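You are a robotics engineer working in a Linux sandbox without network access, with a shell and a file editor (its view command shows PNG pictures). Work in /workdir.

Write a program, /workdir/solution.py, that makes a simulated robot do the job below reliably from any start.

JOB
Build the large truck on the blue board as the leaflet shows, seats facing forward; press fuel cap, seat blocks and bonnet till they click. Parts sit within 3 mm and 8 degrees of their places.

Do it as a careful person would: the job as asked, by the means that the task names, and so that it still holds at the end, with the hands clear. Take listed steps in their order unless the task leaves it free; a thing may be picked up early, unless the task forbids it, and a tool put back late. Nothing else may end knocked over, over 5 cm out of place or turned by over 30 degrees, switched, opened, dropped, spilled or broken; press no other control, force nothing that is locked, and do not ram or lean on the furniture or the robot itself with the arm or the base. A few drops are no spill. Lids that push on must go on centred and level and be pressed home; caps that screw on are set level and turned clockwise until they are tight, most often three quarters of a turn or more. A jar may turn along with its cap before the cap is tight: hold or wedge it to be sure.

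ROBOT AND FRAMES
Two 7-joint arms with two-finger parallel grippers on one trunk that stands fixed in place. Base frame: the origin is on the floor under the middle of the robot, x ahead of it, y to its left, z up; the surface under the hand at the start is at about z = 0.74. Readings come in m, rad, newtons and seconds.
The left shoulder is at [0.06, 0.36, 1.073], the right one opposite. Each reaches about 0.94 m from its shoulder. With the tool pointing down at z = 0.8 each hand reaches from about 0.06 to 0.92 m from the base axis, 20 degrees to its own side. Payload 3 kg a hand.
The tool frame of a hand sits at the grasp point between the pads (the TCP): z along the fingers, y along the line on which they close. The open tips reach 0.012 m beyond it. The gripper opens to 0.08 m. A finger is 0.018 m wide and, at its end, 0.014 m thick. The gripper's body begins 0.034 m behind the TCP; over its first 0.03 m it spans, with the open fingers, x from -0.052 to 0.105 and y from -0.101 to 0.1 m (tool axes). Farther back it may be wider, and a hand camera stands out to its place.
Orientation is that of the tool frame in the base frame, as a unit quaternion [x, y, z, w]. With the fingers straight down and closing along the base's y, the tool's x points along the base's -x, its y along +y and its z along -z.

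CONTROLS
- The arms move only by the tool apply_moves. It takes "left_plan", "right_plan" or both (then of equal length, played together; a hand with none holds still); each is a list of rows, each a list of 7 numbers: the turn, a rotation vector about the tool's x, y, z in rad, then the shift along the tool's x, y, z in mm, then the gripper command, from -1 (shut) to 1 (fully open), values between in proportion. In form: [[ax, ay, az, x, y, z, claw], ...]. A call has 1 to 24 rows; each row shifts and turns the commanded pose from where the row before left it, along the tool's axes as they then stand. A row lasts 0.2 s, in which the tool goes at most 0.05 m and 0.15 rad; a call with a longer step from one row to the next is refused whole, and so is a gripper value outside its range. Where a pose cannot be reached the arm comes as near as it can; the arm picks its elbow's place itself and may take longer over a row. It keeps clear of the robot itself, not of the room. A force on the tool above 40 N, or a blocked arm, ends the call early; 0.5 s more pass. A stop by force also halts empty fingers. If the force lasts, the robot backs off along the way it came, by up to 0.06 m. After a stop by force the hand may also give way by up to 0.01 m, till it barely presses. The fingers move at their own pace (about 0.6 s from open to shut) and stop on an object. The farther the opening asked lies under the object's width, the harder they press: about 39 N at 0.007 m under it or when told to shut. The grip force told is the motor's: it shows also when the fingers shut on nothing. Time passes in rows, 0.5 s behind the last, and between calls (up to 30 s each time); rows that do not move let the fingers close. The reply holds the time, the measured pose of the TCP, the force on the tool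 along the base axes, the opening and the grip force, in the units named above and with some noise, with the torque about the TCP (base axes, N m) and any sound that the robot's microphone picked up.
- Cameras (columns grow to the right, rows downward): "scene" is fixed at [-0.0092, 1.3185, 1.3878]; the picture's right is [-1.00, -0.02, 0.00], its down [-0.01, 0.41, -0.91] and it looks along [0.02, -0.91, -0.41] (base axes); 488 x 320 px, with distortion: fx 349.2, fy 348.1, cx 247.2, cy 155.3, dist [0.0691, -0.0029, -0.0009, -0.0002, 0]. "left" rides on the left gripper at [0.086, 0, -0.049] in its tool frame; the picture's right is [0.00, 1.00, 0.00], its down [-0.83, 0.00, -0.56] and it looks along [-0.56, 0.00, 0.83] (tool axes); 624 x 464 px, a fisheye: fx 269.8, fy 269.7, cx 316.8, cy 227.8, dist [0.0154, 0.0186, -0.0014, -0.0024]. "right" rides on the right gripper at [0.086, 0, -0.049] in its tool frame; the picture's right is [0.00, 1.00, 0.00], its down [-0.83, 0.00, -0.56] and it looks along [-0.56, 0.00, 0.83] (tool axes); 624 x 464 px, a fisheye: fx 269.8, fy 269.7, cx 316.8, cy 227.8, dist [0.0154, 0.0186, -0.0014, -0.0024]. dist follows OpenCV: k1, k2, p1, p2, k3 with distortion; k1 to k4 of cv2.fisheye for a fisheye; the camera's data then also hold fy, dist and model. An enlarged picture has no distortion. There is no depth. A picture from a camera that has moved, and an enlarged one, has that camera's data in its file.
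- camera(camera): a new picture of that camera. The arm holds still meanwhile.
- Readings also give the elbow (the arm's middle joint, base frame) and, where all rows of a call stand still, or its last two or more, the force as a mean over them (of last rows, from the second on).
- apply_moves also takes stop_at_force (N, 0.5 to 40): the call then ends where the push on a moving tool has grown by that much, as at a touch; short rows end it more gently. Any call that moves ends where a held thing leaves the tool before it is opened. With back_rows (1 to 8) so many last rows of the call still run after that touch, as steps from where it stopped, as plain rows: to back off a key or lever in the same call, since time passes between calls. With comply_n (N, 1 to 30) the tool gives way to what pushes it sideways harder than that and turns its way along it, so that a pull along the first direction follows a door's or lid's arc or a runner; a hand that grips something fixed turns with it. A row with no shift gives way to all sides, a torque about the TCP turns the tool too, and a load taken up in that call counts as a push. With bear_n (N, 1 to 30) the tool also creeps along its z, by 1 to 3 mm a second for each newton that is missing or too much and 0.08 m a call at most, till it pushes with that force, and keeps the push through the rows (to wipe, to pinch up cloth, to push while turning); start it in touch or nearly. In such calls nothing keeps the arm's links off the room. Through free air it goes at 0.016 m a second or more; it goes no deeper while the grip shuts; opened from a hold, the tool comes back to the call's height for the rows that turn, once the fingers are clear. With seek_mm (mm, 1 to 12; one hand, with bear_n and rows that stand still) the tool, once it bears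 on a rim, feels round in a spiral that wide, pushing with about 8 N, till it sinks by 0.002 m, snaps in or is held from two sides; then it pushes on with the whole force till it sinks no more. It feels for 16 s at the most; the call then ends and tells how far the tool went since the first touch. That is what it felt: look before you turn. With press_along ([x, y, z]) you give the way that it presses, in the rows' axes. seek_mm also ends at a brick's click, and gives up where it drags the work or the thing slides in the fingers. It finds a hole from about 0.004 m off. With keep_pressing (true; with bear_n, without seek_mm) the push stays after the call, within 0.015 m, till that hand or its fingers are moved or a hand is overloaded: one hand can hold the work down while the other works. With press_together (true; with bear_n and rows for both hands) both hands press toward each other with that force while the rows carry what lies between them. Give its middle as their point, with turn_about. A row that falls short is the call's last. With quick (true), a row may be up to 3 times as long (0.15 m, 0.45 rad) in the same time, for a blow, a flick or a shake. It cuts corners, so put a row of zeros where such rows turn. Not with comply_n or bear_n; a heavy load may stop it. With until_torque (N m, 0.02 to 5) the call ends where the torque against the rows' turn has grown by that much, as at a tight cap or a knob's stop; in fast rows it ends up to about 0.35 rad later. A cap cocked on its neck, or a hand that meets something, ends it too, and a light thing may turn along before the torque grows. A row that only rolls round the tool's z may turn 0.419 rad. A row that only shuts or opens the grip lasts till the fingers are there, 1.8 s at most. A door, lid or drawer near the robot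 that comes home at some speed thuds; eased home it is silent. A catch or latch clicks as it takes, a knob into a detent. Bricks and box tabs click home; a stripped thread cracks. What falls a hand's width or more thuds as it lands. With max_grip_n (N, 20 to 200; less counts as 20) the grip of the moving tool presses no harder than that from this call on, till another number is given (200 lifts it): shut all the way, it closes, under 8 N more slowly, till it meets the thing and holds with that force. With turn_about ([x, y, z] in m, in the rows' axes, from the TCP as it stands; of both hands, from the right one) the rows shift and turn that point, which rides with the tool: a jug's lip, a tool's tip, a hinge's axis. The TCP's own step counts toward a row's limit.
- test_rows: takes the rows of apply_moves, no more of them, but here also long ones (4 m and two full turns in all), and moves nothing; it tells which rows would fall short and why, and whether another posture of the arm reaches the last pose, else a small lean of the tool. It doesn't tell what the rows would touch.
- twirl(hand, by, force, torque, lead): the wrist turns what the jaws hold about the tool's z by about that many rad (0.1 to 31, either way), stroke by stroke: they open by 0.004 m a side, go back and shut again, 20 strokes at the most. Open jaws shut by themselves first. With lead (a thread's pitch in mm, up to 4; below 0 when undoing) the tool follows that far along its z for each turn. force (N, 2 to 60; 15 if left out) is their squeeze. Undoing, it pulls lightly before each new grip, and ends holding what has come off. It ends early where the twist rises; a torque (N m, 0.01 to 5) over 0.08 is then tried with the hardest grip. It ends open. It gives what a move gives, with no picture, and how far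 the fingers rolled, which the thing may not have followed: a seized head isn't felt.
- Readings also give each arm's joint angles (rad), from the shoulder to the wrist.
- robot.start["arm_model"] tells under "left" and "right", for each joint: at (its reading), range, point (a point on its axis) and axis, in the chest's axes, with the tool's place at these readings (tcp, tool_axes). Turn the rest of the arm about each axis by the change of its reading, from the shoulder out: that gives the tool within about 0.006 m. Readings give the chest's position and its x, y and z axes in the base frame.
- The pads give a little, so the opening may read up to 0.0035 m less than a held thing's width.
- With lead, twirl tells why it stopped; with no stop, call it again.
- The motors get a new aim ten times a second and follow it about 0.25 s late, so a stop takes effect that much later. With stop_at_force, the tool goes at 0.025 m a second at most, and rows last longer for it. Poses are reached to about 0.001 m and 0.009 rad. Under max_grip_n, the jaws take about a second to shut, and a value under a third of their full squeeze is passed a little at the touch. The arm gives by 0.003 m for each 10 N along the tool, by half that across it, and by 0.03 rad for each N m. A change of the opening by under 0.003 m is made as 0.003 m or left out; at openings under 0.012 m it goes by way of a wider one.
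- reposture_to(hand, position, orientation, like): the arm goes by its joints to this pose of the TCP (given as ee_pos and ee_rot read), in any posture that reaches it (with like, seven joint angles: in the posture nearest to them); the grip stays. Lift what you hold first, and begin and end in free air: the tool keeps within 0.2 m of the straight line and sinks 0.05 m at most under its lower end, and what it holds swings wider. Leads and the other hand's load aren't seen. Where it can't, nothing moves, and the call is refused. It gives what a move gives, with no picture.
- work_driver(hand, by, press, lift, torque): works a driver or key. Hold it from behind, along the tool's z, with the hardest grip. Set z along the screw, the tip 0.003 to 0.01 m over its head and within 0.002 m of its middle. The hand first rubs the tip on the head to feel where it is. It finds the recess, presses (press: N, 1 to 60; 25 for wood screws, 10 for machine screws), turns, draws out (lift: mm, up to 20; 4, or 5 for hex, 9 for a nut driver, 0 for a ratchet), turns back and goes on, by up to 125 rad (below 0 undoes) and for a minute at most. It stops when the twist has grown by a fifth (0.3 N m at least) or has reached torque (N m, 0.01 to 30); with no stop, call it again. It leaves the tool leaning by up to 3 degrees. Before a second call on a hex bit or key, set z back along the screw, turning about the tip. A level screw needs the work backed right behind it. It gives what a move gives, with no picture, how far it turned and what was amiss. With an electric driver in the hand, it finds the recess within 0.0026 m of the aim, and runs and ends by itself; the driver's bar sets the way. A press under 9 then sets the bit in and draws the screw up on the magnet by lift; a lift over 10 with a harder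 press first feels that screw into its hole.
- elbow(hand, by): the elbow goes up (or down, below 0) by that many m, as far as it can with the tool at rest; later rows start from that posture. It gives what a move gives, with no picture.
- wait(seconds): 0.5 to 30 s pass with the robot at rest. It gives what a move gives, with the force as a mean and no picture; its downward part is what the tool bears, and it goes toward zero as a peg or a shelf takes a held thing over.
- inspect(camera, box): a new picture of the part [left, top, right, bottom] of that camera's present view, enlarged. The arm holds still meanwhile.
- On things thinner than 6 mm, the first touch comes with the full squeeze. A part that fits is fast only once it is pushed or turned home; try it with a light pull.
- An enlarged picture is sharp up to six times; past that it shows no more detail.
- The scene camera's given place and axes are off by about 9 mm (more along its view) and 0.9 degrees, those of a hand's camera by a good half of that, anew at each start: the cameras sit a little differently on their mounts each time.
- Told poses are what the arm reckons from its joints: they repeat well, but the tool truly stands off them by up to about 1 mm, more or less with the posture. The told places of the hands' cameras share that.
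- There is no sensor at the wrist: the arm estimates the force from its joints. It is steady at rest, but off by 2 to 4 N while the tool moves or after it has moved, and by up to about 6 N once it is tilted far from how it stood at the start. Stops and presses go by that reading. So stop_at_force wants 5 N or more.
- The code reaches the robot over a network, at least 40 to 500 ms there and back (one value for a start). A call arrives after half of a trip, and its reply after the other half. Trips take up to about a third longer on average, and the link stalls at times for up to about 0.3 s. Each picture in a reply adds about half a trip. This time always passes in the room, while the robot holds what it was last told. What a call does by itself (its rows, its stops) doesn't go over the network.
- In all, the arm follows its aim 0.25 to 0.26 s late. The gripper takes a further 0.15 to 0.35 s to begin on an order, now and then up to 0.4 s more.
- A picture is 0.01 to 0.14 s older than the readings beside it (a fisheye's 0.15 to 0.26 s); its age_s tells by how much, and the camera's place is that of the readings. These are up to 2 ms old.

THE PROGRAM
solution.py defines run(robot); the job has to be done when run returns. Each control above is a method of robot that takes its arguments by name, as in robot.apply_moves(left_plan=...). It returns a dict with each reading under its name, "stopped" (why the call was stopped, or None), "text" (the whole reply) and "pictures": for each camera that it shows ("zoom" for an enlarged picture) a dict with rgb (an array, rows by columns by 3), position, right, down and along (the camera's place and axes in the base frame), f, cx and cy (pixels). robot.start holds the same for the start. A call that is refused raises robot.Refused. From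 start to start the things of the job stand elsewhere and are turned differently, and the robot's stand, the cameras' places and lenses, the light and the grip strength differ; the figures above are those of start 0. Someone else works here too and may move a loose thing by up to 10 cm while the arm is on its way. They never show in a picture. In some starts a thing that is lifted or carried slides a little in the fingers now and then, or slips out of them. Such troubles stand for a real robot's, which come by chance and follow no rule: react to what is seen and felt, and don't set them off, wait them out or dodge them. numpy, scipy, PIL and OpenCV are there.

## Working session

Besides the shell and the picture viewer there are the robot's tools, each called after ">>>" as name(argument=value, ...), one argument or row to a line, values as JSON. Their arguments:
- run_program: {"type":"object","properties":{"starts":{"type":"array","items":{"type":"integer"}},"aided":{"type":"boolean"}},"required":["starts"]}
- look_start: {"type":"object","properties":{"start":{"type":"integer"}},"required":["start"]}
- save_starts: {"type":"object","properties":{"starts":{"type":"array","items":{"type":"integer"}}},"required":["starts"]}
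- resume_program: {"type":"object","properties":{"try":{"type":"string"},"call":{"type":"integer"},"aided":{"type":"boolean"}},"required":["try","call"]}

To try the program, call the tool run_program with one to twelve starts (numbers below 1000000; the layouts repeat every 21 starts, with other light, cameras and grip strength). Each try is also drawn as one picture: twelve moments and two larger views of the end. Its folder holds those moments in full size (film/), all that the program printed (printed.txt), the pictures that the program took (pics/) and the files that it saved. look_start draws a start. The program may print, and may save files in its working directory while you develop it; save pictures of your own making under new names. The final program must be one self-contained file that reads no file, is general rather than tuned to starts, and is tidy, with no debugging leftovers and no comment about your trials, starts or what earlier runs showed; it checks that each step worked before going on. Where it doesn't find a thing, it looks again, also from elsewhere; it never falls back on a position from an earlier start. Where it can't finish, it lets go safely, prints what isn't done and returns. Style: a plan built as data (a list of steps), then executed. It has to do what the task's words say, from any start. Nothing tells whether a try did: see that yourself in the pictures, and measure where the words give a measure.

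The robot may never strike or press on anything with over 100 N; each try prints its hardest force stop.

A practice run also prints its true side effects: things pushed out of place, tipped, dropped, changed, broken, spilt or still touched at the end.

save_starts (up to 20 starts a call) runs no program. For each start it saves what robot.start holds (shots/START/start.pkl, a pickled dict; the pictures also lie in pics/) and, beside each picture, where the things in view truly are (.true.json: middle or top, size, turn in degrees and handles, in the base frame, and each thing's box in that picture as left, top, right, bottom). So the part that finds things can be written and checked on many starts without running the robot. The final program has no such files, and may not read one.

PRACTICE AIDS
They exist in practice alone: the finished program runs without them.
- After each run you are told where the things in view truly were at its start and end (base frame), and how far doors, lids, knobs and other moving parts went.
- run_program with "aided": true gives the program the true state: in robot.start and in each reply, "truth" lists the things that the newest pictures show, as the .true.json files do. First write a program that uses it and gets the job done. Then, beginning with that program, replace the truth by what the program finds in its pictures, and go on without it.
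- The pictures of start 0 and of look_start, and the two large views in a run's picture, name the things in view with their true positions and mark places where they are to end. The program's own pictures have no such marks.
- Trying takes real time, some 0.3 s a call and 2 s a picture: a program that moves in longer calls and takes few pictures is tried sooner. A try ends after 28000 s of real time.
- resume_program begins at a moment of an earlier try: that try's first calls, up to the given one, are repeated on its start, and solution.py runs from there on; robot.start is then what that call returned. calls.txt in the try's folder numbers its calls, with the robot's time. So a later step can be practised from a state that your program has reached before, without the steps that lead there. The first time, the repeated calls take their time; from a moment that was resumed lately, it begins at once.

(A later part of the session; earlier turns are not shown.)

```bash
cd /workdir && cat src/a_geometry.py src/b_models.py
```

```text
"""Builds the large truck with two arms and their hand cameras.

Every part has a solid model that is fitted to the edges in the pictures. Grasps are chosen
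against a height map of the scene, parts that lie the wrong way up are passed from hand to hand,
and every part is lined up over its place by sight, lowered by feel and checked by sight.
"""
import functools
import itertools
from dataclasses import dataclass, field

import cv2
import numpy as np
from scipy.optimize import least_squares
from scipy.spatial import ConvexHull
from scipy.spatial.transform import Rotation

MM = 0.001
UP = np.array([0.0, 0.0, 1.0])
SIDES = (1, -1)


class Trouble(Exception):
    """A step did not work out."""


# ---------------------------------------------------------------- poses

def frame(position=(0, 0, 0), rotation=np.eye(3)):
    """A pose, or a stack of poses, as 4 x 4 matrices."""
    stack = np.broadcast_shapes(np.shape(position)[:-1], np.shape(rotation)[:-2])
    pose = np.zeros((*stack, 4, 4))
    pose[..., :3, :3], pose[..., :3, 3], pose[..., 3, 3] = rotation, position, 1.0
    return pose


def at(x=0.0, y=0.0, z=0.0, yaw=0.0, pitch=0.0, roll=0.0):
    """A pose given in millimetres and degrees."""
    turn = Rotation.from_euler("ZYX", [yaw, pitch, roll], degrees=True)
    return frame(np.array([x, y, z]) * MM, turn.as_matrix())


def inverse(pose):
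    back = np.swapaxes(pose[..., :3, :3], -1, -2)
    return frame(-(back @ pose[..., :3, 3:])[..., 0], back)


def moved(pose, points):
    return points @ np.swapaxes(pose[..., :3, :3], -1, -2) + (
        pose[:3, 3] if pose.ndim == 2 else pose[..., None, :3, 3])


def shifted(pose, offset):
    return frame(pose[..., :3, 3] + offset, pose[..., :3, :3])


def nudge(step, about):
    """The motion that turns by step[3:] about a point and then shifts by step[:3]."""
    rotation = cv2.Rodrigues(np.asarray(step[3:], float))[0]
    return frame(about - rotation @ about + step[:3], rotation)


def turn_vector(rotation):
    return Rotation.from_matrix(rotation).as_rotvec()


def turn_matrix(vector):
    return Rotation.from_rotvec(vector).as_matrix()


def difference(pose, reference):
    """The shift and turn, in outer axes, that bring the reference to the pose."""
    turn = pose[..., :3, :3] @ np.swapaxes(reference[..., :3, :3], -1, -2)
    return np.concatenate([pose[..., :3, 3] - reference[..., :3, 3], turn_vector(turn)], -1)


def norm(vectors):
    return np.linalg.norm(vectors, axis=-1)


def unit(vectors):
    return vectors / np.maximum(norm(vectors), 1e-12)[..., None]


# ---------------------------------------------------------------- solid models

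class Solid:
    """A convex body, given by its corners in millimetres."""

    def __init__(self, corners, pose=None):
        self.corners = np.asarray(corners, float) * MM
        if pose is not None:
            self.corners = moved(pose, self.corners)
        planes = []
        for plane in ConvexHull(self.corners).equations:
            if not any(np.abs(plane - known).max() < 1e-5 for known in planes):
                planes.append(plane)
        self.planes = np.array(planes)

    def heights(self, points):
        """How far the points lie above the plane of each face."""
        return points @ self.planes[:, :3].T + self.planes[:, 3]

    def edges(self):
        on_face = np.abs(self.heights(self.corners)) < 1e-7
        shared = on_face.T.astype(int) @ on_face
        for i, j in zip(*np.nonzero(np.triu(shared >= 2, 1))):
            ends = self.corners[on_face[:, i] & on_face[:, j]]
            along = ends @ np.cross(self.planes[i, :3], self.planes[j, :3])
            yield ends[along.argmin()], ends[along.argmax()], self.planes[i, :3], self.planes[j, :3]

    def skin(self, spacing):
        """Points spread over the faces, with the normals there."""
        for plane, height in zip(self.planes, self.heights(self.corners).T):
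            face = self.corners[np.abs(height) < 1e-7]
            middle = face.mean(0)
            first = unit(np.cross(plane[:3], np.eye(3)[np.abs(plane[:3]).argmin()]))
            axes = np.array([first, np.cross(plane[:3], first)])
            reach = np.floor(np.abs((face - middle) @ axes.T).max(0) / spacing)
            grid = np.meshgrid(*[np.arange(-n, n + 1) * spacing for n in reach])
            points = middle + np.stack(grid, -1).reshape(-1, 2) @ axes
            points = points[self.heights(points).max(1) < 1e-7]
            yield np.hstack([points, np.tile(plane[:3], (len(points), 1))])


def span(extent):
    """An interval, given by its ends or by its half width."""
    return (-extent, extent) if np.isscalar(extent) else tuple(sorted(extent))


def box(x, y, z, bevel=0.0, pose=None):
    spans = np.array([span(x), span(y), span(z)], float)
    corners = np.array(list(itertools.product(*spans)))
    inward = np.sign(spans.mean(1) - corners) * bevel
    return Solid(np.vstack([corners + inward * (1 - axis) for axis in np.eye(3)]), pose)


def layers(*levels, pose=None):
    """The hull of level rectangles, each given as (x extent, y extent, z)."""
    return Solid([(a, b, z) for x, y, z in levels for a in span(x) for b in span(y)], pose)


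def lathe(*rings, pose=None, sides=24):
    """The hull of level circles, each given as (radius, z)."""
    angles = np.arange(sides) * 2 * np.pi / sides
    return Solid([(r * np.cos(a), r * np.sin(a), z) for r, z in rings for a in angles], pose)


def pierced(x, y, z, holes, pose=None):
    """A box with upright rectangular holes right through it, as a list of boxes."""
    holes = [(span(a), span(b)) for a, b in holes]
    cuts = sorted({*span(x), *(end for hole, _ in holes for end in hole)})
    pieces = []
    for strip in zip(cuts, cuts[1:]):
        gaps = [end for a, b in holes if a[0] < np.mean(strip) < a[1] for end in b]
        ends = sorted([*span(y), *gaps])
        pieces += [box(strip, side, z, pose=pose) for side in zip(ends[::2], ends[1::2])]
    return pieces


def outline(corners, normal, closed=True):
    """Edges that are drawn on a face; corners in millimetres."""
    corners, normal = np.asarray(corners, float) * MM, np.asarray(normal, float)
    ends = np.roll(corners, -1, 0)
    return [(a, b, normal, normal) for a, b in list(zip(corners, ends))[:None if closed else -1]]


def circle(radius, z, up=1):
    angles = np.arange(24) * np.pi / 12
    return outline([(radius * np.cos(a), radius * np.sin(a), z) for a in angles], (0, 0, up))


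class Shape:
    """A union of solids, with sample points on its edges and on its faces."""

    def __init__(self, solids, marks=(), spacing=2.0, colour=None):
        self.solids, self.colour = solids, colour
        self.planes = np.vstack([solid.planes for solid in solids])
        self.starts = np.cumsum([0] + [len(solid.planes) for solid in solids[:-1]])
        self.corners = np.vstack([solid.corners for solid in solids])
        self.low, self.high = self.corners.min(0), self.corners.max(0)
        self.centre = (self.low + self.high) / 2
        self.radius = norm(self.corners - self.centre).max()
        samples = self.sample([e for solid in solids for e in solid.edges()], spacing * MM)
        samples = samples[self.is_crease(samples)]
        if marks:
            samples = np.vstack([samples, self.sample(marks, spacing * MM)])
        self.points, self.tangents, self.side_a, self.side_b = np.split(samples, 4, axis=1)
        bend = (self.side_a * self.side_b).sum(1)
        self.drawn = bend > 0.9999
        self.rounded = (bend > 0.9) & ~self.drawn
        skin = np.vstack([face for solid in solids for face in solid.skin(1.5 * spacing * MM)])
        skin = skin[self.distance(skin[:, :3] + 0.2 * MM * skin[:, 3:]) > 0]
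        self.skin, self.skin_normals = skin[:, :3], skin[:, 3:]
        self.hull_points = np.vstack([self.corners[ConvexHull(self.corners).vertices], self.points[::3]])

    @staticmethod
    def sample(edges, spacing):
        rows = []
        for start, end, side_a, side_b in edges:
            count = max(1, round(norm(end - start) / spacing))
            rows += [np.r_[start + (end - start) * (k + 0.5) / count, unit(end - start), side_a, side_b]
                     for k in range(count)]
        return np.array(rows)

    def is_crease(self, samples):
        """Tells true edges of the union from seams and from edges that lie inside it."""
        point, _, side_a, side_b = np.split(samples, 4, axis=1)
        cosine = (side_a * side_b).sum(1, keepdims=True)
        beyond_a, beyond_b = unit(side_a - cosine * side_b), unit(side_b - cosine * side_a)
        probes = (beyond_a - 0.1 * side_b, beyond_b - 0.1 * side_a, side_a + side_b)
        a, b, outside = (self.distance(point + 0.05 * MM * probe) < 0 for probe in probes)
        return np.where(outside, a ^ b, ~a & ~b)

    def distance(self, points):
        """Roughly how far the points lie outside the shape; negative inside it."""
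        heights = points @ self.planes[:, :3].T + self.planes[:, 3]
        return np.maximum.reduceat(heights, self.starts, axis=-1).min(-1)

    def edges_facing(self, eye, among=True):
        """The numbers of the edge samples that show from a point."""
        sight = unit(eye - self.points)
        facing_a, facing_b = (sight * self.side_a).sum(1), (sight * self.side_b).sum(1)
        shows = np.where(self.rounded, facing_a * facing_b <= 0, np.maximum(facing_a, facing_b) > 0.03)
        index = np.flatnonzero(shows & (np.abs((sight * self.tangents).sum(1)) < 0.95) & among)
        return index[self.drawn[index] | ~self.hides(self.points[index] + 0.3 * MM * sight[index], eye, -0.03 * MM)]

    def raster(self, pose):
        """The underside and top over whole millimetres of the level plane, and their first cell."""
        corners = moved(pose, self.corners)[:, :2] / MM
        first = np.floor(corners.min(0)).astype(int)
        under = np.full(np.ceil(corners.max(0)).astype(int) - first + 1, np.inf)
        top = -under
        for solid in self.solids:
            corners = moved(pose, solid.corners)[:, :2] / MM
            low, high = np.floor(corners.min(0)).astype(int), np.ceil(corners.max(0)).astype(int) + 1
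            planes = solid.planes @ inverse(pose)
            rise = np.where(np.abs(planes[:, 2]) < 1e-6, 1e-6, planes[:, 2])
            xs, ys = (np.arange(a, b)[:, None] * MM for a, b in zip(low, high))
            levels = -((xs * planes[:, 0])[:, None] + ys * planes[:, 1] + planes[:, 3] - 1e-5) / rise
            lower, upper = levels[..., rise < 0].max(-1), levels[..., rise > 0].min(-1)
            window = tuple(slice(a, b) for a, b in zip(low - first, high - first))
            under[window] = np.minimum(under[window], np.where(lower <= upper, lower, np.inf))
            top[window] = np.maximum(top[window], np.where(lower <= upper, upper, -np.inf))
        return under, top, first

    def hides(self, points, eye, margin):
        """Whether the shape, grown by a margin, stands between the points and the eye."""
        sight = eye - points
        nearest = np.clip(((self.centre - points) * sight).sum(1) / (sight * sight).sum(1), 0, 1)
        hidden = norm(points + nearest[:, None] * sight - self.centre) < self.radius + abs(margin)
        if hidden.any():
            planes = self.planes.astype(np.float32)
            near = points[hidden].astype(np.float32) @ planes[:, :3].T + (planes[:, 3] - margin)
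            fall = near - (planes[:, :3] @ eye.astype(np.float32) + (planes[:, 3] - margin))
            crossing = near / np.where(np.abs(fall) < 1e-9, np.float32(1e-9), fall)
            enters = np.maximum.reduceat(np.where(fall > -1e-9, crossing, 0), self.starts, axis=1)
            leaves = np.minimum.reduceat(np.where(fall > -1e-9, 1, crossing), self.starts, axis=1)
            hidden[hidden] = (np.maximum(enters, 0) < np.minimum(leaves, 1)).any(1)
        return hidden


# ---------------------------------------------------------------- the kit
# Sizes are in millimetres. The truck's frame lies on the board under the truck's middle,
# with x toward its front and y to its left.

POCKETS = [(x, y) for x in (-38.0, 10.0) for y in (28.0, -28.0)]
DOORWAYS = [(x, y) for y in (57.5, -57.5) for x in (-28.0, 28.0)]
DOOR_STANDS = [(x, y) for x in (-245.0, -355.0) for y in (20.0, 85.0)]
SEAT_STANDS = [(x, -145.0) for x in (-140.0, -75.0, -10.0, 55.0)]
JAMBS = ((52.7, 55.2), (59.8, 62))
TABLE_LEVEL, TABLE_EDGE = -5.0, -226.0


def around(centre, half):
    return centre - half, centre + half


def truck_shape():
    pockets = [(around(x, 14.2), around(y, 15.2)) for x, y in POCKETS] + [((43.8, 58.2), 42.2)]
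    solids = [box(60.4, 62, (20, 32)), *pierced(60.4, 55.2, (32, 37), pockets),
              box((71.6, 144.7), 40.6, (25, 44)), *pierced((71.6, 144.7), 40.6, (44, 66), [((71.6, 140.7), 36.9)]),
              *pierced((79.1, 132.8), 21.9, (44, 51), [((83.7, 128.2), 17.25)]),
              box((-144.7, -71.6), 40.6, (25, 54)),
              *pierced((-144.7, -71.6), 40.6, (54, 66), [((-140.7, -71.6), 36.9)]),
              lathe((5, 53), (5, 67), (3.8, 70), pose=at(-107)),
              lathe((4.5, 66), (4.5, 71), (3.7, 72.5), pose=at(-88, -51))]
    for end in SIDES:
        solids += pierced((60.4 * end, 71.6 * end), 62, (48, 66), [((63.8 * end, 68.3 * end), 52.1)])
        solids += [box((60.4 * end, 71.6 * end), 62, (20, 48)), box((144.7 * end, 151 * end), 58, (22, 30))]
        for side in SIDES:
            solids += [box((71.6 * end, 144.7 * end), (40.6 * side, 62 * side), (58, 66)),
                       lathe((27, -10), (27, 10), pose=at(107 * end, 51 * side, 27, roll=90)),
                       box((53.3 * end, 60.4 * end), (55.2 * side, 59.8 * side), (32, 62))]
            solids += [box((49.3 * end, 60.4 * end), (a * side, b * side), (37, 62)) for a, b in JAMBS]
    for side in SIDES:
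        solids += [box(60.4, (59.8 * side, 62 * side), (32, 37)), box(2.8, (55.2 * side, 59.8 * side), (32, 62))]
        solids += [box(6.8, (a * side, b * side), (37, 62)) for a, b in JAMBS]
    return Shape(solids, spacing=3.0)


def stands_shape():
    solids = []
    for x, y in SEAT_STANDS:
        solids += pierced(18, 15, (0, 10), [(3.4, 7.4)], at(x, y))
    for x, y in DOOR_STANDS:
        solids += pierced(30, 7, (0, 10), [(25.6, 2.2)], at(x, y))
    for x in (-300.0, -377.0):
        solids += pierced(7, 57, (0, 10), [(2.4, 52.2)], at(x, -110))
    solids += pierced(12, 47, (0, 10), [(7.2, 42.2)], at(-230, -110))
    return Shape(solids, spacing=3.0)


BOARD_X, BOARD_Y = (-430.0, 430.0), (-200.0, 130.0)
TRUCK = truck_shape()
STANDS = stands_shape()
BOARD = Shape([box(BOARD_X, BOARD_Y, (TABLE_LEVEL, 0))], spacing=12.0)
LEAFLET = Shape([layers((212, (-3, 175), 0), (212, (145, 175), 265))], spacing=20.0)
LEAFLET_ZONE = Shape([layers((700, (155, 500), TABLE_LEVEL), (700, (305, 500), 262))], spacing=100.0)


def panel_shape(facing, windows):
    """A panel whose wings point along x times facing."""
    solids = [box(2, 52, (0, 58))]
    for side in SIDES:
        solids += [box(2, (52 * side, 60 * side), (16, 58)),
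                   box((2 * facing, 11 * facing), (55 * side, 60 * side), (16, 58))]
    marks = [edge for side in SIDES for y, z in windows for edge in window(2 * side, y, z, side)]
    return Shape(solids, marks, colour="wood")


def window(x, y, z, side, swap=False):
    """The straight parts of a rounded window frame on an upright face."""
    (y0, y1), (z0, z1) = span(y), span(z)
    lines = [[(x, y0 + 4, level), (x, y1 - 4, level)] for level in (z0, z1)]
    lines += [[(x, edge, z0 + 4), (x, edge, z1 - 4)] for edge in (y0, y1)]
    order = [1, 0, 2] if swap else [0, 1, 2]
    return [edge for line in lines
            for edge in outline(np.array(line)[:, order], np.array([side, 0, 0])[order], closed=False)]


SHAPES = {
    "door": Shape([box(25, 2, (0, 72))], colour="wood",
                  marks=[edge for side in SIDES for edge in window(2 * side, 18.8, (41, 66), side, swap=True)]),
    "back panel": panel_shape(1, [(20, (35, 50.5))]),
    "windscreen": panel_shape(-1, [((3, 47), (24, 52)), ((-47, -3), (24, 52))]),
    "seat": Shape([box(15, 16, (0, 8), bevel=2), box((-15, -8), 16, (8, 38), bevel=2),
                   box((-14.5, -8.5), 8, (38, 46), bevel=1.6), layers((3, 7, 0), (3, 7, -6.8), (2, 6, -8))],
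                  spacing=1.5, colour="green"),
    "fuel cap": Shape([lathe((8.4, 0), (8.4, 12.8), (7.3, 14))], spacing=1.5, colour="red"),
    "spare tyre": Shape([lathe((26.6, 0), (26.6, 20))], colour="grey",
                        marks=circle(14.5, 19) + circle(14.5, 1, -1)),
    "dashboard": Shape([layers((6, 41, 0), (7, 42, 1), (7, 42, 26.2)), box((-9, 7), 44, (26.2, 42.3), bevel=2),
                        lathe((11.6, -0.5), (11.6, 0.5), pose=at(-15.5, 28, 42.2, pitch=-65))], colour="grey"),
    "engine": Shape([layers((21, 16, 0), (22, 17, 1), (22, 17, 13)), lathe((7.5, 13), (7.5, 18.8))]
                    + [box(20, (8 * side, 16 * side), (12, 18.2), bevel=1.4) for side in SIDES], colour="grey"),
    "roof": Shape([box(60, 52, (0, 4)), layers((71, 63, 4), (72, 64, 5), (72, 64, 8), (68, 60, 10)),
                   lathe((20, 10), (20, 21.8))], spacing=3.0, colour="wood"),
    "bonnet": Shape([box(34, 36.5, (0, 6.5)), layers((34.6, 44, 6.5), (34.6, 44, 8.3), (32, 41.4, 10.7)),
                     box(20, 15, (9, 21), bevel=1.5)], colour="wood"),
    "seat block": Shape([layers((12.8, 13.8, 0), (14, 15, 1.2), (14, 15, 9)),
                         *pierced(14, 15, (9, 17.7), [(3.3, 7.3)])], spacing=1.5, colour="wood"),
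}
COUNTS = {kind: 4 if kind in ("seat block", "seat", "door") else 1 for kind in SHAPES}
STAND_POSES = {"door": [at(x, y) for x, y in DOOR_STANDS],
               "back panel": [at(-300, -110, pitch=tilt) for tilt in (-5, 0, 5)],
               "windscreen": [at(-377, -110, pitch=tilt) for tilt in (-5, 0, 5)]}
SPINS = [at(yaw=yaw) for yaw in range(0, 360, 15)]
SYMMETRIES = {kind: np.array(SPINS[::12] if kind in ("seat block", "engine", "bonnet", "door", "roof") else SPINS[:1])
              for kind in SHAPES}
SYMMETRIES["fuel cap"] = np.array(SPINS)
SYMMETRIES["spare tyre"] = np.array(SPINS + [spin @ at(z=20, roll=180) for spin in SPINS])


def apart(kind, pose, other):
    """How far a part's corners would have to move between two poses that may differ by a symmetry."""
    corners = np.array(list(itertools.product(*zip(SHAPES[kind].low, SHAPES[kind].high))))
    return norm(moved(pose @ SYMMETRIES[kind], corners) - moved(other, corners)).max(1).min()
```

```bash
cd /workdir && cat src/c_vision.py src/d_arms.py
```

```text
# ---------------------------------------------------------------- pictures and model fitting

# Colours as (red - green, blue - green) of the logarithms, relative to the truck's wood, and their spreads.
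COLOURS = {"wood": ((0.04, -0.05), (0.12, 0.24)), "green": ((-0.22, -0.03), (0.09, 0.17)),
           "grey": ((-0.17, 0.29), (0.11, 0.14)), "red": ((0.7, 0.25), (0.38, 0.3))}


class View:
    """An enlarged picture, with the pose of the camera that took it."""

    def __init__(self, picture, pose, white=0.0):
        self.pose = pose
        self.focal = picture["f"]
        self.middle = np.array([picture["cx"], picture["cy"]])
        self.size = np.array(picture["rgb"].shape[1::-1])
        self.image = cv2.GaussianBlur(np.log(picture["rgb"].astype(np.float32) + 10), (0, 0), 0.9)
        self.white, self.likenesses = white, {}
        self.noise = max(0.004, 3 * float(np.median(norm(self.image[:, 2:] - self.image[:, :-2]))) / 2)
        self.blockers = []

    @property
    def eye(self):
        return self.pose[:3, 3]

    def likeness(self, colour):
        """An image that tells, from 0 to 1, how well each pixel fits a colour."""
        if colour not in self.likenesses:
            balanced = cv2.GaussianBlur(self.image, (0, 0), 0.7) - self.white
            middle, spread = np.float32(COLOURS[colour])
            away = (balanced[..., ::2] - balanced[..., 1:2] - middle) / spread
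            away[(self.image[..., ::2] > 5.55) & (away < 0)] = 0
            self.likenesses[colour] = 1 / (1 + (away ** 2).sum(-1) ** 3)
        return self.likenesses[colour]

    def project(self, points):
        """Pixel positions and depths."""
        local = (points - self.eye) @ self.pose[:3, :3]
        depth = np.maximum(local[..., 2], 1e-3)
        return self.middle + self.focal * local[..., :2] / depth[..., None], depth

    def rays(self, pixels):
        flat = (pixels - self.middle) / self.focal
        return unit(np.concatenate([flat, np.ones_like(flat[..., :1])], -1) @ self.pose[:3, :3].T)

    def holds(self, pixels, border=4):
        return ((pixels > border) & (pixels < self.size - 1 - border)).all(-1)

    def read(self, pixels, image=None):
        """The values of an image at a table of pixel positions."""
        return cv2.remap(self.image if image is None else image, pixels.astype(np.float32), None,
                         cv2.INTER_LINEAR, borderMode=cv2.BORDER_REPLICATE)

    def sees(self, points, obstacles, margin=0.4 * MM):
        """Which points are in the picture and are not behind any of the (shape, pose) pairs."""
        seen = self.holds(self.project(points)[0])
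        for shape, pose in [*obstacles, *self.blockers]:
            if seen.any():
                back = inverse(pose)
                near = moved(back, points[seen] + 1.5 * MM * unit(self.eye - points[seen]))
                seen[seen] = ~shape.hides(near, moved(back, self.eye), margin)
        return seen


def visible_edges(view, shape, pose, obstacles):
    """The numbers of the edge samples of a shape that show in a view."""
    index = shape.edges_facing(moved(inverse(pose), view.eye), view.holds(view.project(moved(pose, shape.points))[0]))
    return index[view.sees(moved(pose, shape.points[index]), obstacles)]


class Matches:
    """Candidate picture edges across the projected model edges, for one view."""

    def __init__(self, view, points, tangents, reach, colour=None, lines=False):
        self.view = view
        self.pixels, depth = view.project(points)
        along = unit(view.project(points + MM * tangents)[0] - self.pixels)
        self.normals = along[:, ::-1] * [-1, 1]
        self.scale = view.focal / depth
        half = int(np.ceil(max(2.0, reach * np.median(self.scale)))) + 3
        steps = np.arange(-half, half + 1.0)
        across = self.pixels[:, None] + self.normals[:, None] * steps[:, None]
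        before, middle, after = (view.read(across + k * along[:, None]) for k in (-1.5, 0, 1.5))
        profile = (before + middle + after) / 3
        if lines:
            red = profile[..., 0]
            strength = (red[:, 2:-2] - np.maximum(red[:, :-4], red[:, 4:])) / 2
            strength = np.pad(strength * (profile[..., 2] > red + 0.1).all(1, keepdims=True), ((0, 0), (1, 1)))
        else:
            strength = norm(profile[:, 2:] - profile[:, :-2]) / 2 - norm(after - before)[:, 1:-1] / 3
        low, peak, high = strength[:, :-2], strength[:, 1:-1], strength[:, 2:]
        is_peak = (peak > low) & (peak >= high) & (peak > 0.7 * view.noise)
        self.offsets = steps[2:-2] + np.where(is_peak, 0.5 * (high - low) / np.maximum(2 * peak - low - high, 1e-9), 0)
        self.support = np.where(is_peak, np.abs(peak) / (np.abs(peak) + 2 * view.noise), 0)
        if colour:
            beside = [view.read(across[:, 2:-2] + k * self.normals[:, None], view.likeness(colour)) for k in (-3, 3)]
            self.support *= 0.2 + 0.8 * np.maximum(*beside)

    def choose(self, points, width):
        """For moved points: the gap to the likeliest edge in metres, its support, and the slope."""
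        pixels, depth = self.view.project(points)
        gaps = (self.offsets - ((pixels - self.pixels) * self.normals).sum(1)[:, None]) / self.scale[:, None]
        width = np.maximum(width, 0.7 / self.scale)[:, None]
        merit = self.support * np.exp(-0.5 * (gaps / width) ** 2)
        best = np.arange(len(points)), merit.argmax(1)
        flat = (pixels - self.view.middle) / self.view.focal
        slope = np.c_[self.normals, -(flat * self.normals).sum(1)] @ self.view.pose[:3, :3].T
        return gaps[best], merit[best], slope


def narrowing(reach):
    """Ever finer tolerances for matching edges."""
    return np.geomspace(reach / 2, 0.3 * MM, 1 + max(1, round(np.log(reach / (0.6 * MM)) / np.log(2.3))))


@dataclass
class Fit:
    pose: np.ndarray
    score: float
    count: int
    information: np.ndarray = None


def fit(views, shape, pose, obstacles=(), reach=3 * MM, slack=(0.01, 0.3)):
    """Moves a shape until its edges lie on those in the views.

    slack is the expected error of the pose as (metres, radians), or a matrix that weighs a step from it.
    """
    prior = np.diag(np.repeat(slack, 3) ** -2.0) if np.ndim(slack) == 1 else slack
    start, information, merits = pose, prior, np.zeros(1)
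    for width in narrowing(reach):
        found = []
        for view in views:
            index = visible_edges(view, shape, pose, obstacles)
            if len(index):
                tangents = shape.tangents[index] @ pose[:3, :3].T
                found.append((index, Matches(view, moved(pose, shape.points[index]), tangents, 2.5 * width, shape.colour)))
        if not found:
            return Fit(pose, 0.0, 0, prior)
        for _ in range(4):
            centre = moved(pose, shape.centre)
            away = np.r_[centre - moved(start, shape.centre), difference(pose, start)[3:]]
            information, pull, merits = prior.copy(), -prior @ away, []
            for index, matches in found:
                points = moved(pose, shape.points[index])
                gaps, merit, slope = matches.choose(points, width)
                rows = np.hstack([slope, np.cross(points - centre, slope)])
                weighted = rows.T * merit / (3 * width) ** 2
                information += weighted @ rows
                pull += weighted @ gaps
                merits.append(merit)
            pose = nudge(np.linalg.solve(information, pull), centre) @ pose
        merits = np.concatenate(merits)
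    return Fit(pose, float(merits.mean()) * filled(views, shape, pose, obstacles), len(merits), information)


def filled(views, shape, pose, obstacles):
    """How far the shape's faces show its own colour."""
    every = max(1, len(shape.skin) // 250)
    points, normals = moved(pose, shape.skin[::every]), shape.skin_normals[::every] @ pose[:3, :3].T
    total, weight = 0.0, 1e-6
    for view in views:
        facing = (unit(view.eye - points) * normals).sum(1)
        shows = facing > 0.1
        shows[shows] = view.sees(points[shows], obstacles)
        if shows.any():
            total += facing[shows] @ view.read(view.project(points[shows])[0][None], view.likeness(shape.colour))[0]
            weight += facing[shows].sum()
    return min(1.0, 0.3 + total / weight)


def grid_lines():
    """Sample points and directions of the lines that are printed on the board."""
    xs, ys = np.arange(-400, 401, 20.0), np.arange(-185, 116, 20.0)
    rows = [(x + 10, y, 0, 1, 0, 0) for x in xs[:-1] for y in ys]
    rows += [(x, y + 10, 0, 0, 1, 0) for x in xs for y in ys[:-1]]
    return np.array(rows)[:, :3] * MM, np.array(rows)[:, 3:]


GRID_POINTS, GRID_TANGENTS = grid_lines()


def landmarks(view, site, truck, obstacles, reach):
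    """Matches for the truck, the stands, the board and its grid: a list of (points, matches, on the truck)."""
    found, standing = [], [(TRUCK, truck), (STANDS, site)]
    for shape, pose in [*standing, (BOARD, site)]:
        index = visible_edges(view, shape, pose, [other for other in standing if other[0] is not shape] + obstacles)
        found.append((moved(pose, shape.points[index]), shape.tangents[index] @ pose[:3, :3].T, shape))
    shows = view.sees(moved(site, GRID_POINTS), standing + obstacles, 2 * MM)
    found.append((moved(site, GRID_POINTS[shows]), GRID_TANGENTS[shows] @ site[:3, :3].T, None))
    return [(points, Matches(view, points, tangents, reach, lines=shape is None), shape is TRUCK)
            for points, tangents, shape in found if len(points)]


def register(view, site, truck, obstacles, reach, slack, about, play=(1e-6, 1e-6)):
    """Corrects the pose of a view by the landmarks in it, and returns the fit of the truck, which may slide.

    slack and play are the expected errors, in metres and radians, of the view about a point and of the truck.
    """
    prior = np.diag(np.r_[np.repeat(slack, 3), play[0], *play] ** -2.0)
    total, middle = np.zeros(9), truck[:3, 3]
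    for width in narrowing(reach):
        found, seen, slid = landmarks(view, site, truck, obstacles, 2.5 * width), np.eye(4), np.eye(4)
        for _ in range(4):
            information, pull, merits = prior.copy(), -prior @ total, np.zeros(1)
            for points, matches, on_truck in found:
                points = moved(seen @ slid if on_truck else seen, points)
                gaps, merit, slope = matches.choose(points, width)
                sliding = np.c_[slope[:, :2], np.cross(points - middle, slope)[:, 2]]
                rows = np.hstack([slope, np.cross(points - about, slope), sliding * on_truck])
                weighted = rows.T * merit / (3 * width) ** 2
                information += weighted @ rows
                pull += weighted @ gaps
                merits = merit if on_truck else merits
            step = np.linalg.solve(information, pull)
            seen, total = nudge(step[:6], about) @ seen, total + step
            slid = nudge(np.r_[step[6:8], 0, 0, 0, step[8]], middle) @ slid
        view.pose, truck = inverse(seen) @ view.pose, slid @ truck
    return Fit(truck, float(merits.mean()), len(merits))


def likely_shifts(view, truck, obstacles, reach):
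    """The distinct level shifts within a reach that bring the truck's edges best onto those in a view."""
    index = visible_edges(view, TRUCK, truck, obstacles)
    if len(index) < 100:
        return []
    index = index[::1 + len(index) // 400]
    points, steps = moved(truck, TRUCK.points[index]), np.linspace(-reach, reach, 19)
    matches = Matches(view, points, TRUCK.tangents[index] @ truck[:3, :3].T, 1.45 * reach)
    shifts = np.array([(x, y, 0) for x in steps for y in steps])
    merits = np.float32([matches.choose(points + shift, reach / 12)[1].mean() for shift in shifts])
    peaks = merits == cv2.dilate(merits.reshape(len(steps), -1), np.ones((3, 3), np.uint8)).ravel()
    return [shifts[k] for k in np.argsort(-merits) if peaks[k] and merits[k] > 0.8 * merits.max()][:3]


ARM_ERROR = 2.8 * MM


def locate(view, site, truck, obstacles, about):
    """Registers a view from several first guesses, because the truck's edges repeat every few millimetres.

    A shift that is too large for an error of the arm means that the truck has slid.
    """
    told = view.pose

    def registered(shift):
        slid = shift * (norm(shift) > ARM_ERROR)
        view.pose = shifted(told, slid - shift)
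        result = register(view, site, shifted(truck, slid), obstacles, 3 * MM, (MM, 0.003), about, (0.6 * MM, 0.004))
        return result.score / (1 + 15 * norm(shift)), result, view.pose

    results = [registered(np.zeros(3))]
    for reach in (5.5 * MM, 18 * MM):
        view.pose = told
        results += [registered(shift) for shift in likely_shifts(view, truck, obstacles, reach) if norm(shift) > 0.7 * MM]
        _, best, view.pose = max(results, key=lambda result: result[0])
        if best.score > 0.45:
            break
    best.tries = len(results)  #dev
    return best


# ---------------------------------------------------------------- the arms

FULL_OPENING = 80 * MM
TIP = 12 * MM
GIVE = 0.25 * MM
GRIP_FORCE = 20
ROW_SHIFT, ROW_TURN, MOST_ROWS = 45 * MM, 0.14, 24
DOWN = np.diag([-1.0, 1.0, -1.0])
FINGER = Shape([layers((9, (0, 14.5), 12), (10.5, (0, 26), -21), (10.5, (0, 26), -34))], spacing=2.0)
PALM = Shape([layers((20, 103, -34), (30, 105, -70), (32, 105, -145)), box((-53, -20), 17, (-43, -80)),
              box((73, 112), 14, (-47, -82)), layers(((73, 95), 12, -70), ((20, 40), 12, -85), ((20, 60), 12, -105)),
              lathe((48, -105), (60, -150), (60, -260), sides=12)], spacing=6.0)
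FINGER_POINTS = np.vstack([FINGER.corners, FINGER.points, FINGER.skin[FINGER.skin_normals[:, 2] > 0.9]])[::2]
PALM_POINTS = np.vstack([PALM.corners, PALM.points[::2], PALM.skin[PALM.skin_normals[:, 2] > 0.5]])
PALM_FRONT = Shape(PALM.solids[:1], spacing=50.0)
LINK_RADIUS = 0.07
POSTURE = np.array([-0.5, 0.1, 0.55, 2.2, 0.0, 0.9, 0.0])


def finger_poses(opening):
    return [frame(np.multiply.outer(opening, (0, side / 2, 0)), np.diag([side, side, 1.0])) for side in SIDES]


def hand_bodies(pose, opening):
    """The hand as (shape, pose) pairs."""
    return [(PALM, pose), *((FINGER, pose @ finger) for finger in finger_poses(opening))]


def backed(pose, distance):
    """The tool's pose, drawn back along its fingers."""
    return shifted(pose, -distance * pose[..., :3, 2])


def pointing(yaw, pitch=0.0):
    """The tool's rotation with the fingers down, pitched toward its camera and then yawed, in degrees."""
    return at(yaw=yaw)[:3, :3] @ DOWN @ at(pitch=pitch)[:3, :3]


def lean_and_yaw(rotation):
    """Splits a rotation of the tool into a yaw, with the fingers down, and a lean that follows it."""
    fingers = rotation[..., 2]
    lean = unit(np.cross(fingers, UP)) * np.arccos(np.clip(-fingers[..., 2:], -1, 1))
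    level = turn_matrix(-lean) @ rotation
    return lean, np.arctan2(-level[..., 1, 0], -level[..., 0, 0])


def camera_pose(picture):
    left, _, right = np.linalg.svd(np.stack([picture["right"], picture["down"], picture["along"]], 1))
    return frame(picture["position"], left @ right)


class Arm:
    """One arm with its hand and camera. Both arms share the latest readings and a list of sounds heard."""

    def __init__(self, robot, hand, readings, sounds):
        self.robot, self.hand, self.readings, self.sounds = robot, hand, readings, sounds
        self.side = 1 if hand == "left" else -1
        model = robot.start["arm_model"][hand]
        chest = frame(robot.start["chest position"], np.transpose(robot.start["chest axes"]))
        self.zero, self.limits = np.array(model["at"]), np.array(model["range"])
        self.axes = unit(np.array(model["axis"]) @ chest[:3, :3].T)
        self.pivots = moved(chest, np.array(model["point"]))
        self.zero_pose = chest @ frame(model["tcp"], Rotation.from_matrix(np.transpose(model["tool_axes"])).as_matrix())
        self.lens = robot.start["pictures"][hand]
        self.mount = inverse(self.told) @ camera_pose(self.lens)
        self.mount_error = self.error = np.eye(4)
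        self.white = np.zeros(3, np.float32)
        self.aim_opening = FULL_OPENING
        self.other = self.load = self.hold = self.width = None
        self.misses = []

    def reading(self, name):
        return np.array(self.readings[f"{self.hand}_{name}"], float)

    @property
    def told(self):
        return frame(self.reading("ee_pos"), Rotation.from_quat(self.reading("ee_rot")).as_matrix())

    @property
    def pose(self):
        """The tool's pose, corrected by what its camera last saw of the fixed things."""
        return self.error @ self.told

    @property
    def opening(self):
        return float(self.reading("opening"))

    @property
    def load_pose(self):
        return self.pose @ self.hold

    def bodies(self):
        return hand_bodies(self.pose, self.opening)

    def blockers(self):
        """What may hide things from this hand's camera."""
        return [(PALM_FRONT, self.pose), *self.bodies()[1:], *self.other.bodies()]

    # kinematics

    def chain(self, joints):
        """For rows of joint angles: the tool's poses and the joints' axes and pivots."""
        pose, axes, pivots = frame(np.zeros((len(joints), 3))), [], []
        for axis, pivot, angles in zip(self.axes, self.pivots, (joints - self.zero).T):
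            axes.append(pose[:, :3, :3] @ axis)
            pivots.append(pose[:, :3, :3] @ pivot + pose[:, :3, 3])
            turn = turn_matrix(angles[:, None] * axis)
            pose = pose @ frame(pivot - turn @ pivot, turn)
        return pose @ self.zero_pose, np.stack(axes, 1), np.stack(pivots, 1)

    def heading(self, poses):
        """The direction from the shoulder to the wrist."""
        reach = backed(poses, 0.21)[..., :3, 3] - self.pivots[0]
        return np.arctan2(reach[..., 1], reach[..., 0])

    def unwound(self, poses):
        """The lean and yaw of poses, the yaw counted within the wrist's range."""
        lean, yaw = lean_and_yaw(poses[..., :3, :3])
        middle = self.heading(poses) - self.side * np.pi / 4
        return lean, middle + (yaw - middle + np.pi) % (2 * np.pi) - np.pi

    def solve(self, poses):
        """Joint angles with the elbow up and a little out, and how awkward they are: infinite if out of reach."""
        heading, sense = self.heading(poses), np.sign(self.axes[0, 2])
        joints = np.tile(POSTURE, (len(poses), 1))
        joints[:, 0] += sense * heading
        joints[:, 6] += sense * (heading - self.unwound(poses)[1])
        low, high = self.limits[:, 0] + 0.06, self.limits[:, 1] - 0.06
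        for _ in range(20):
            reached, axes, pivots = self.chain(joints)
            miss = difference(poses, reached) * [1, 1, 1, 0.3, 0.3, 0.3]
            slopes = np.concatenate([np.cross(axes, reached[:, None, :3, 3] - pivots), 0.3 * axes], -1)
            wish = 0.3 * (np.clip(joints, low + 0.3, high - 0.3) - joints) + (POSTURE - joints) * [0, 0, 0.3, 0, 0, 0, 0]
            gram = np.swapaxes(slopes, 1, 2) @ slopes
            wanted = miss - (wish[:, None] @ slopes)[:, 0]
            step = wish + (slopes @ np.linalg.solve(gram + 3e-4 * np.eye(6), wanted[..., None]))[..., 0]
            joints = np.clip(joints + step / np.maximum(1, norm(step) / 0.6)[:, None], low, high)
        cramped = np.maximum(0, 1 - np.minimum(joints - low, high - joints) / 0.45)
        stretched = np.maximum(0, 1 - np.sqrt(np.abs(np.linalg.eigvalsh(gram)[:, 0])) / 0.09)
        awkward = 2 * (cramped ** 2).sum(1) + 4 * stretched ** 2 + 0.1 * joints[:, 4] ** 2
        for missed in self.misses:
            awkward += 6 * (norm(difference(poses, missed) * [1, 1, 1, 0.15, 0.15, 0.15]) < 0.08)
        return joints, np.where(norm(miss) < 2 * MM, awkward, np.inf)

    def is_wound_up(self):
        """Whether the arm has drifted into another posture, in which a joint is near its end."""
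        joints = self.reading("joint angles")
        astray = np.abs(joints - self.solve(self.pose[None])[0][0]) > 0.6
        return (astray & (np.abs(joints[:, None] - self.limits).min(1) < 0.25)).any()

    def links(self, joints=None):
        """Points along the middle of the arm, from the elbow to the wrist's end."""
        joints = self.reading("joint angles")[None] if joints is None else joints
        poses, _, pivots = self.chain(joints)
        forearm = [pivots[:, 3] + share * (pivots[:, 4] - pivots[:, 3]) for share in np.linspace(0, 1, 7)]
        return np.stack([*forearm, backed(poses, 0.21)[:, :3, 3]], 1)

    # motion

    def line(self, start, goal, shift=ROW_SHIFT):
        """Poses, one row apart, from just after the start to the goal."""
        (lean, goal_lean), (yaw, goal_yaw) = self.unwound(np.array([start, goal]))
        way = goal[:3, 3] - start[:3, 3]
        if norm(difference(goal, start)[3:]) < 0.3:
            goal_yaw = yaw + (goal_yaw - yaw + np.pi) % (2 * np.pi) - np.pi
        turn = norm(goal_lean - lean) + abs(goal_yaw - yaw)
        count = int(max(1, np.ceil(norm(way) / shift), np.ceil(turn / ROW_TURN)))
        share = np.arange(1, count + 1)[:, None] / count
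        rotations = turn_matrix(lean + share * (goal_lean - lean)) @ turn_matrix((yaw + share * (goal_yaw - yaw)) * UP)
        return list(frame(start[:3, 3] + share * way, rotations @ DOWN))

    def rows(self, poses):
        steps = inverse(np.array([self.pose, *poses[:-1]])) @ np.array(poses)
        claws = np.full(len(steps), 2 * self.aim_opening / FULL_OPENING - 1)
        return np.c_[turn_vector(steps[:, :3, :3]), steps[:, :3, 3] / MM, claws].tolist()

    def call(self, control, **arguments):
        try:
            reply = getattr(self.robot, control)(**arguments)
        except self.robot.Refused as refusal:
            raise Trouble(f"the robot refused: {refusal}") from refusal
        self.readings.update(reply)
        self.sounds += [reply["heard"]] if reply.get("heard") else []
        if reply.get("stopped") or "heard" in reply or any("reach" in k for k in reply) or "seek_mm" in arguments: log("  reply", self.hand, self.reading("force"), [l[:130] for l in reply["text"].splitlines() if not l.startswith(("left_", "right_", "chest", "head", "t:")) and "joints allow" not in l])  #dev
        return reply

    def follow(self, poses, **options):
        """Moves the tool through poses; returns why it stopped early, if it did."""
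        rows = self.rows(poses)
        for first in range(0, len(rows), MOST_ROWS):
            reply = self.call("apply_moves", **{f"{self.hand}_plan": rows[first:first + MOST_ROWS]}, **options)
            if reply["stopped"]:
                return reply["stopped"]
        return None

    def is_at(self, goal, distance):
        miss = difference(goal, self.pose)
        return norm(miss[:3]) < distance and norm(miss[3:]) < 10 * distance

    def glide(self, goal, settle=1):
        """A short, gentle move through free air."""
        return self.follow(self.line(self.pose, goal, 12 * MM) + [goal] * settle)

    def feel(self, goal, force=8.0, step=4 * MM, via=None):
        """A slow move that ends at a touch."""
        poses = self.line(self.pose, goal, step) if via is None else self.line(self.pose, via, step) + self.line(via, goal, step)
        return self.follow(poses, stop_at_force=force)

    def seek(self, force):
        """Feels round for a hole under the tool and pushes down into it."""
        return self.follow([self.pose] * 2, bear_n=force, seek_mm=3, press_along=(-self.pose[2, :3]).tolist())

    def ease_off(self):
        """Backs away from a push until the tool bears next to nothing."""
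        for _ in range(3):
            push = self.reading("force")
            if norm(push) < 6:
                return
            self.follow([shifted(self.pose, GIVE * push)] * 2)

    def open_to(self, opening):
        self.aim_opening = float(np.clip(opening, 0, FULL_OPENING))
        self.follow([self.pose])

    def shut_on(self, width):
        """Grips gently. A limit on the force acts too late on thin things, so for them the opening does it."""
        self.aim_opening = width - 2.5 * MM if width < 6 * MM else 0.0
        self.follow([self.pose] * 2, max_grip_n=GRIP_FORCE)

    def has_clicked(self):
        return any("snap" in sound or "click" in sound for sound in self.sounds)

    # sight

    def fisheye(self, points, camera):
        """Where points show in the camera's own picture."""
        local = moved(inverse(camera), points)
        angle = np.arctan2(norm(local[..., :2]), local[..., 2])
        bent = angle * np.polyval([*self.lens["dist"][::-1], 1], angle ** 2)
        return [self.lens["cx"], self.lens["cy"]] + self.lens["f"] * bent[..., None] * unit(local[..., :2])

    def camera_at(self, eye, rotation):
        """The tool's pose that puts the camera at a point."""
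        return frame(eye - rotation @ self.mount[:3, 3], rotation)

    def picture(self, points):
        """An enlarged view of the points."""
        size = np.array(self.lens["rgb"].shape[1::-1])
        pixels = np.clip(self.fisheye(points, self.told @ self.mount @ self.mount_error), 0, size)
        side = np.clip(np.ptp(pixels, axis=0).max(), size[0] / 6, 0.7 * size[1])
        corner = np.clip((pixels.min(0) + pixels.max(0) - side) / 2, 0, size - side)
        corners = np.r_[corner, corner + side].astype(int).tolist()
        picture = self.call("inspect", camera=self.hand, box=corners)["pictures"]["zoom"]
        view = View(picture, camera_pose(picture) @ self.mount_error, self.white)
        view.blockers = self.blockers()
        return view
```

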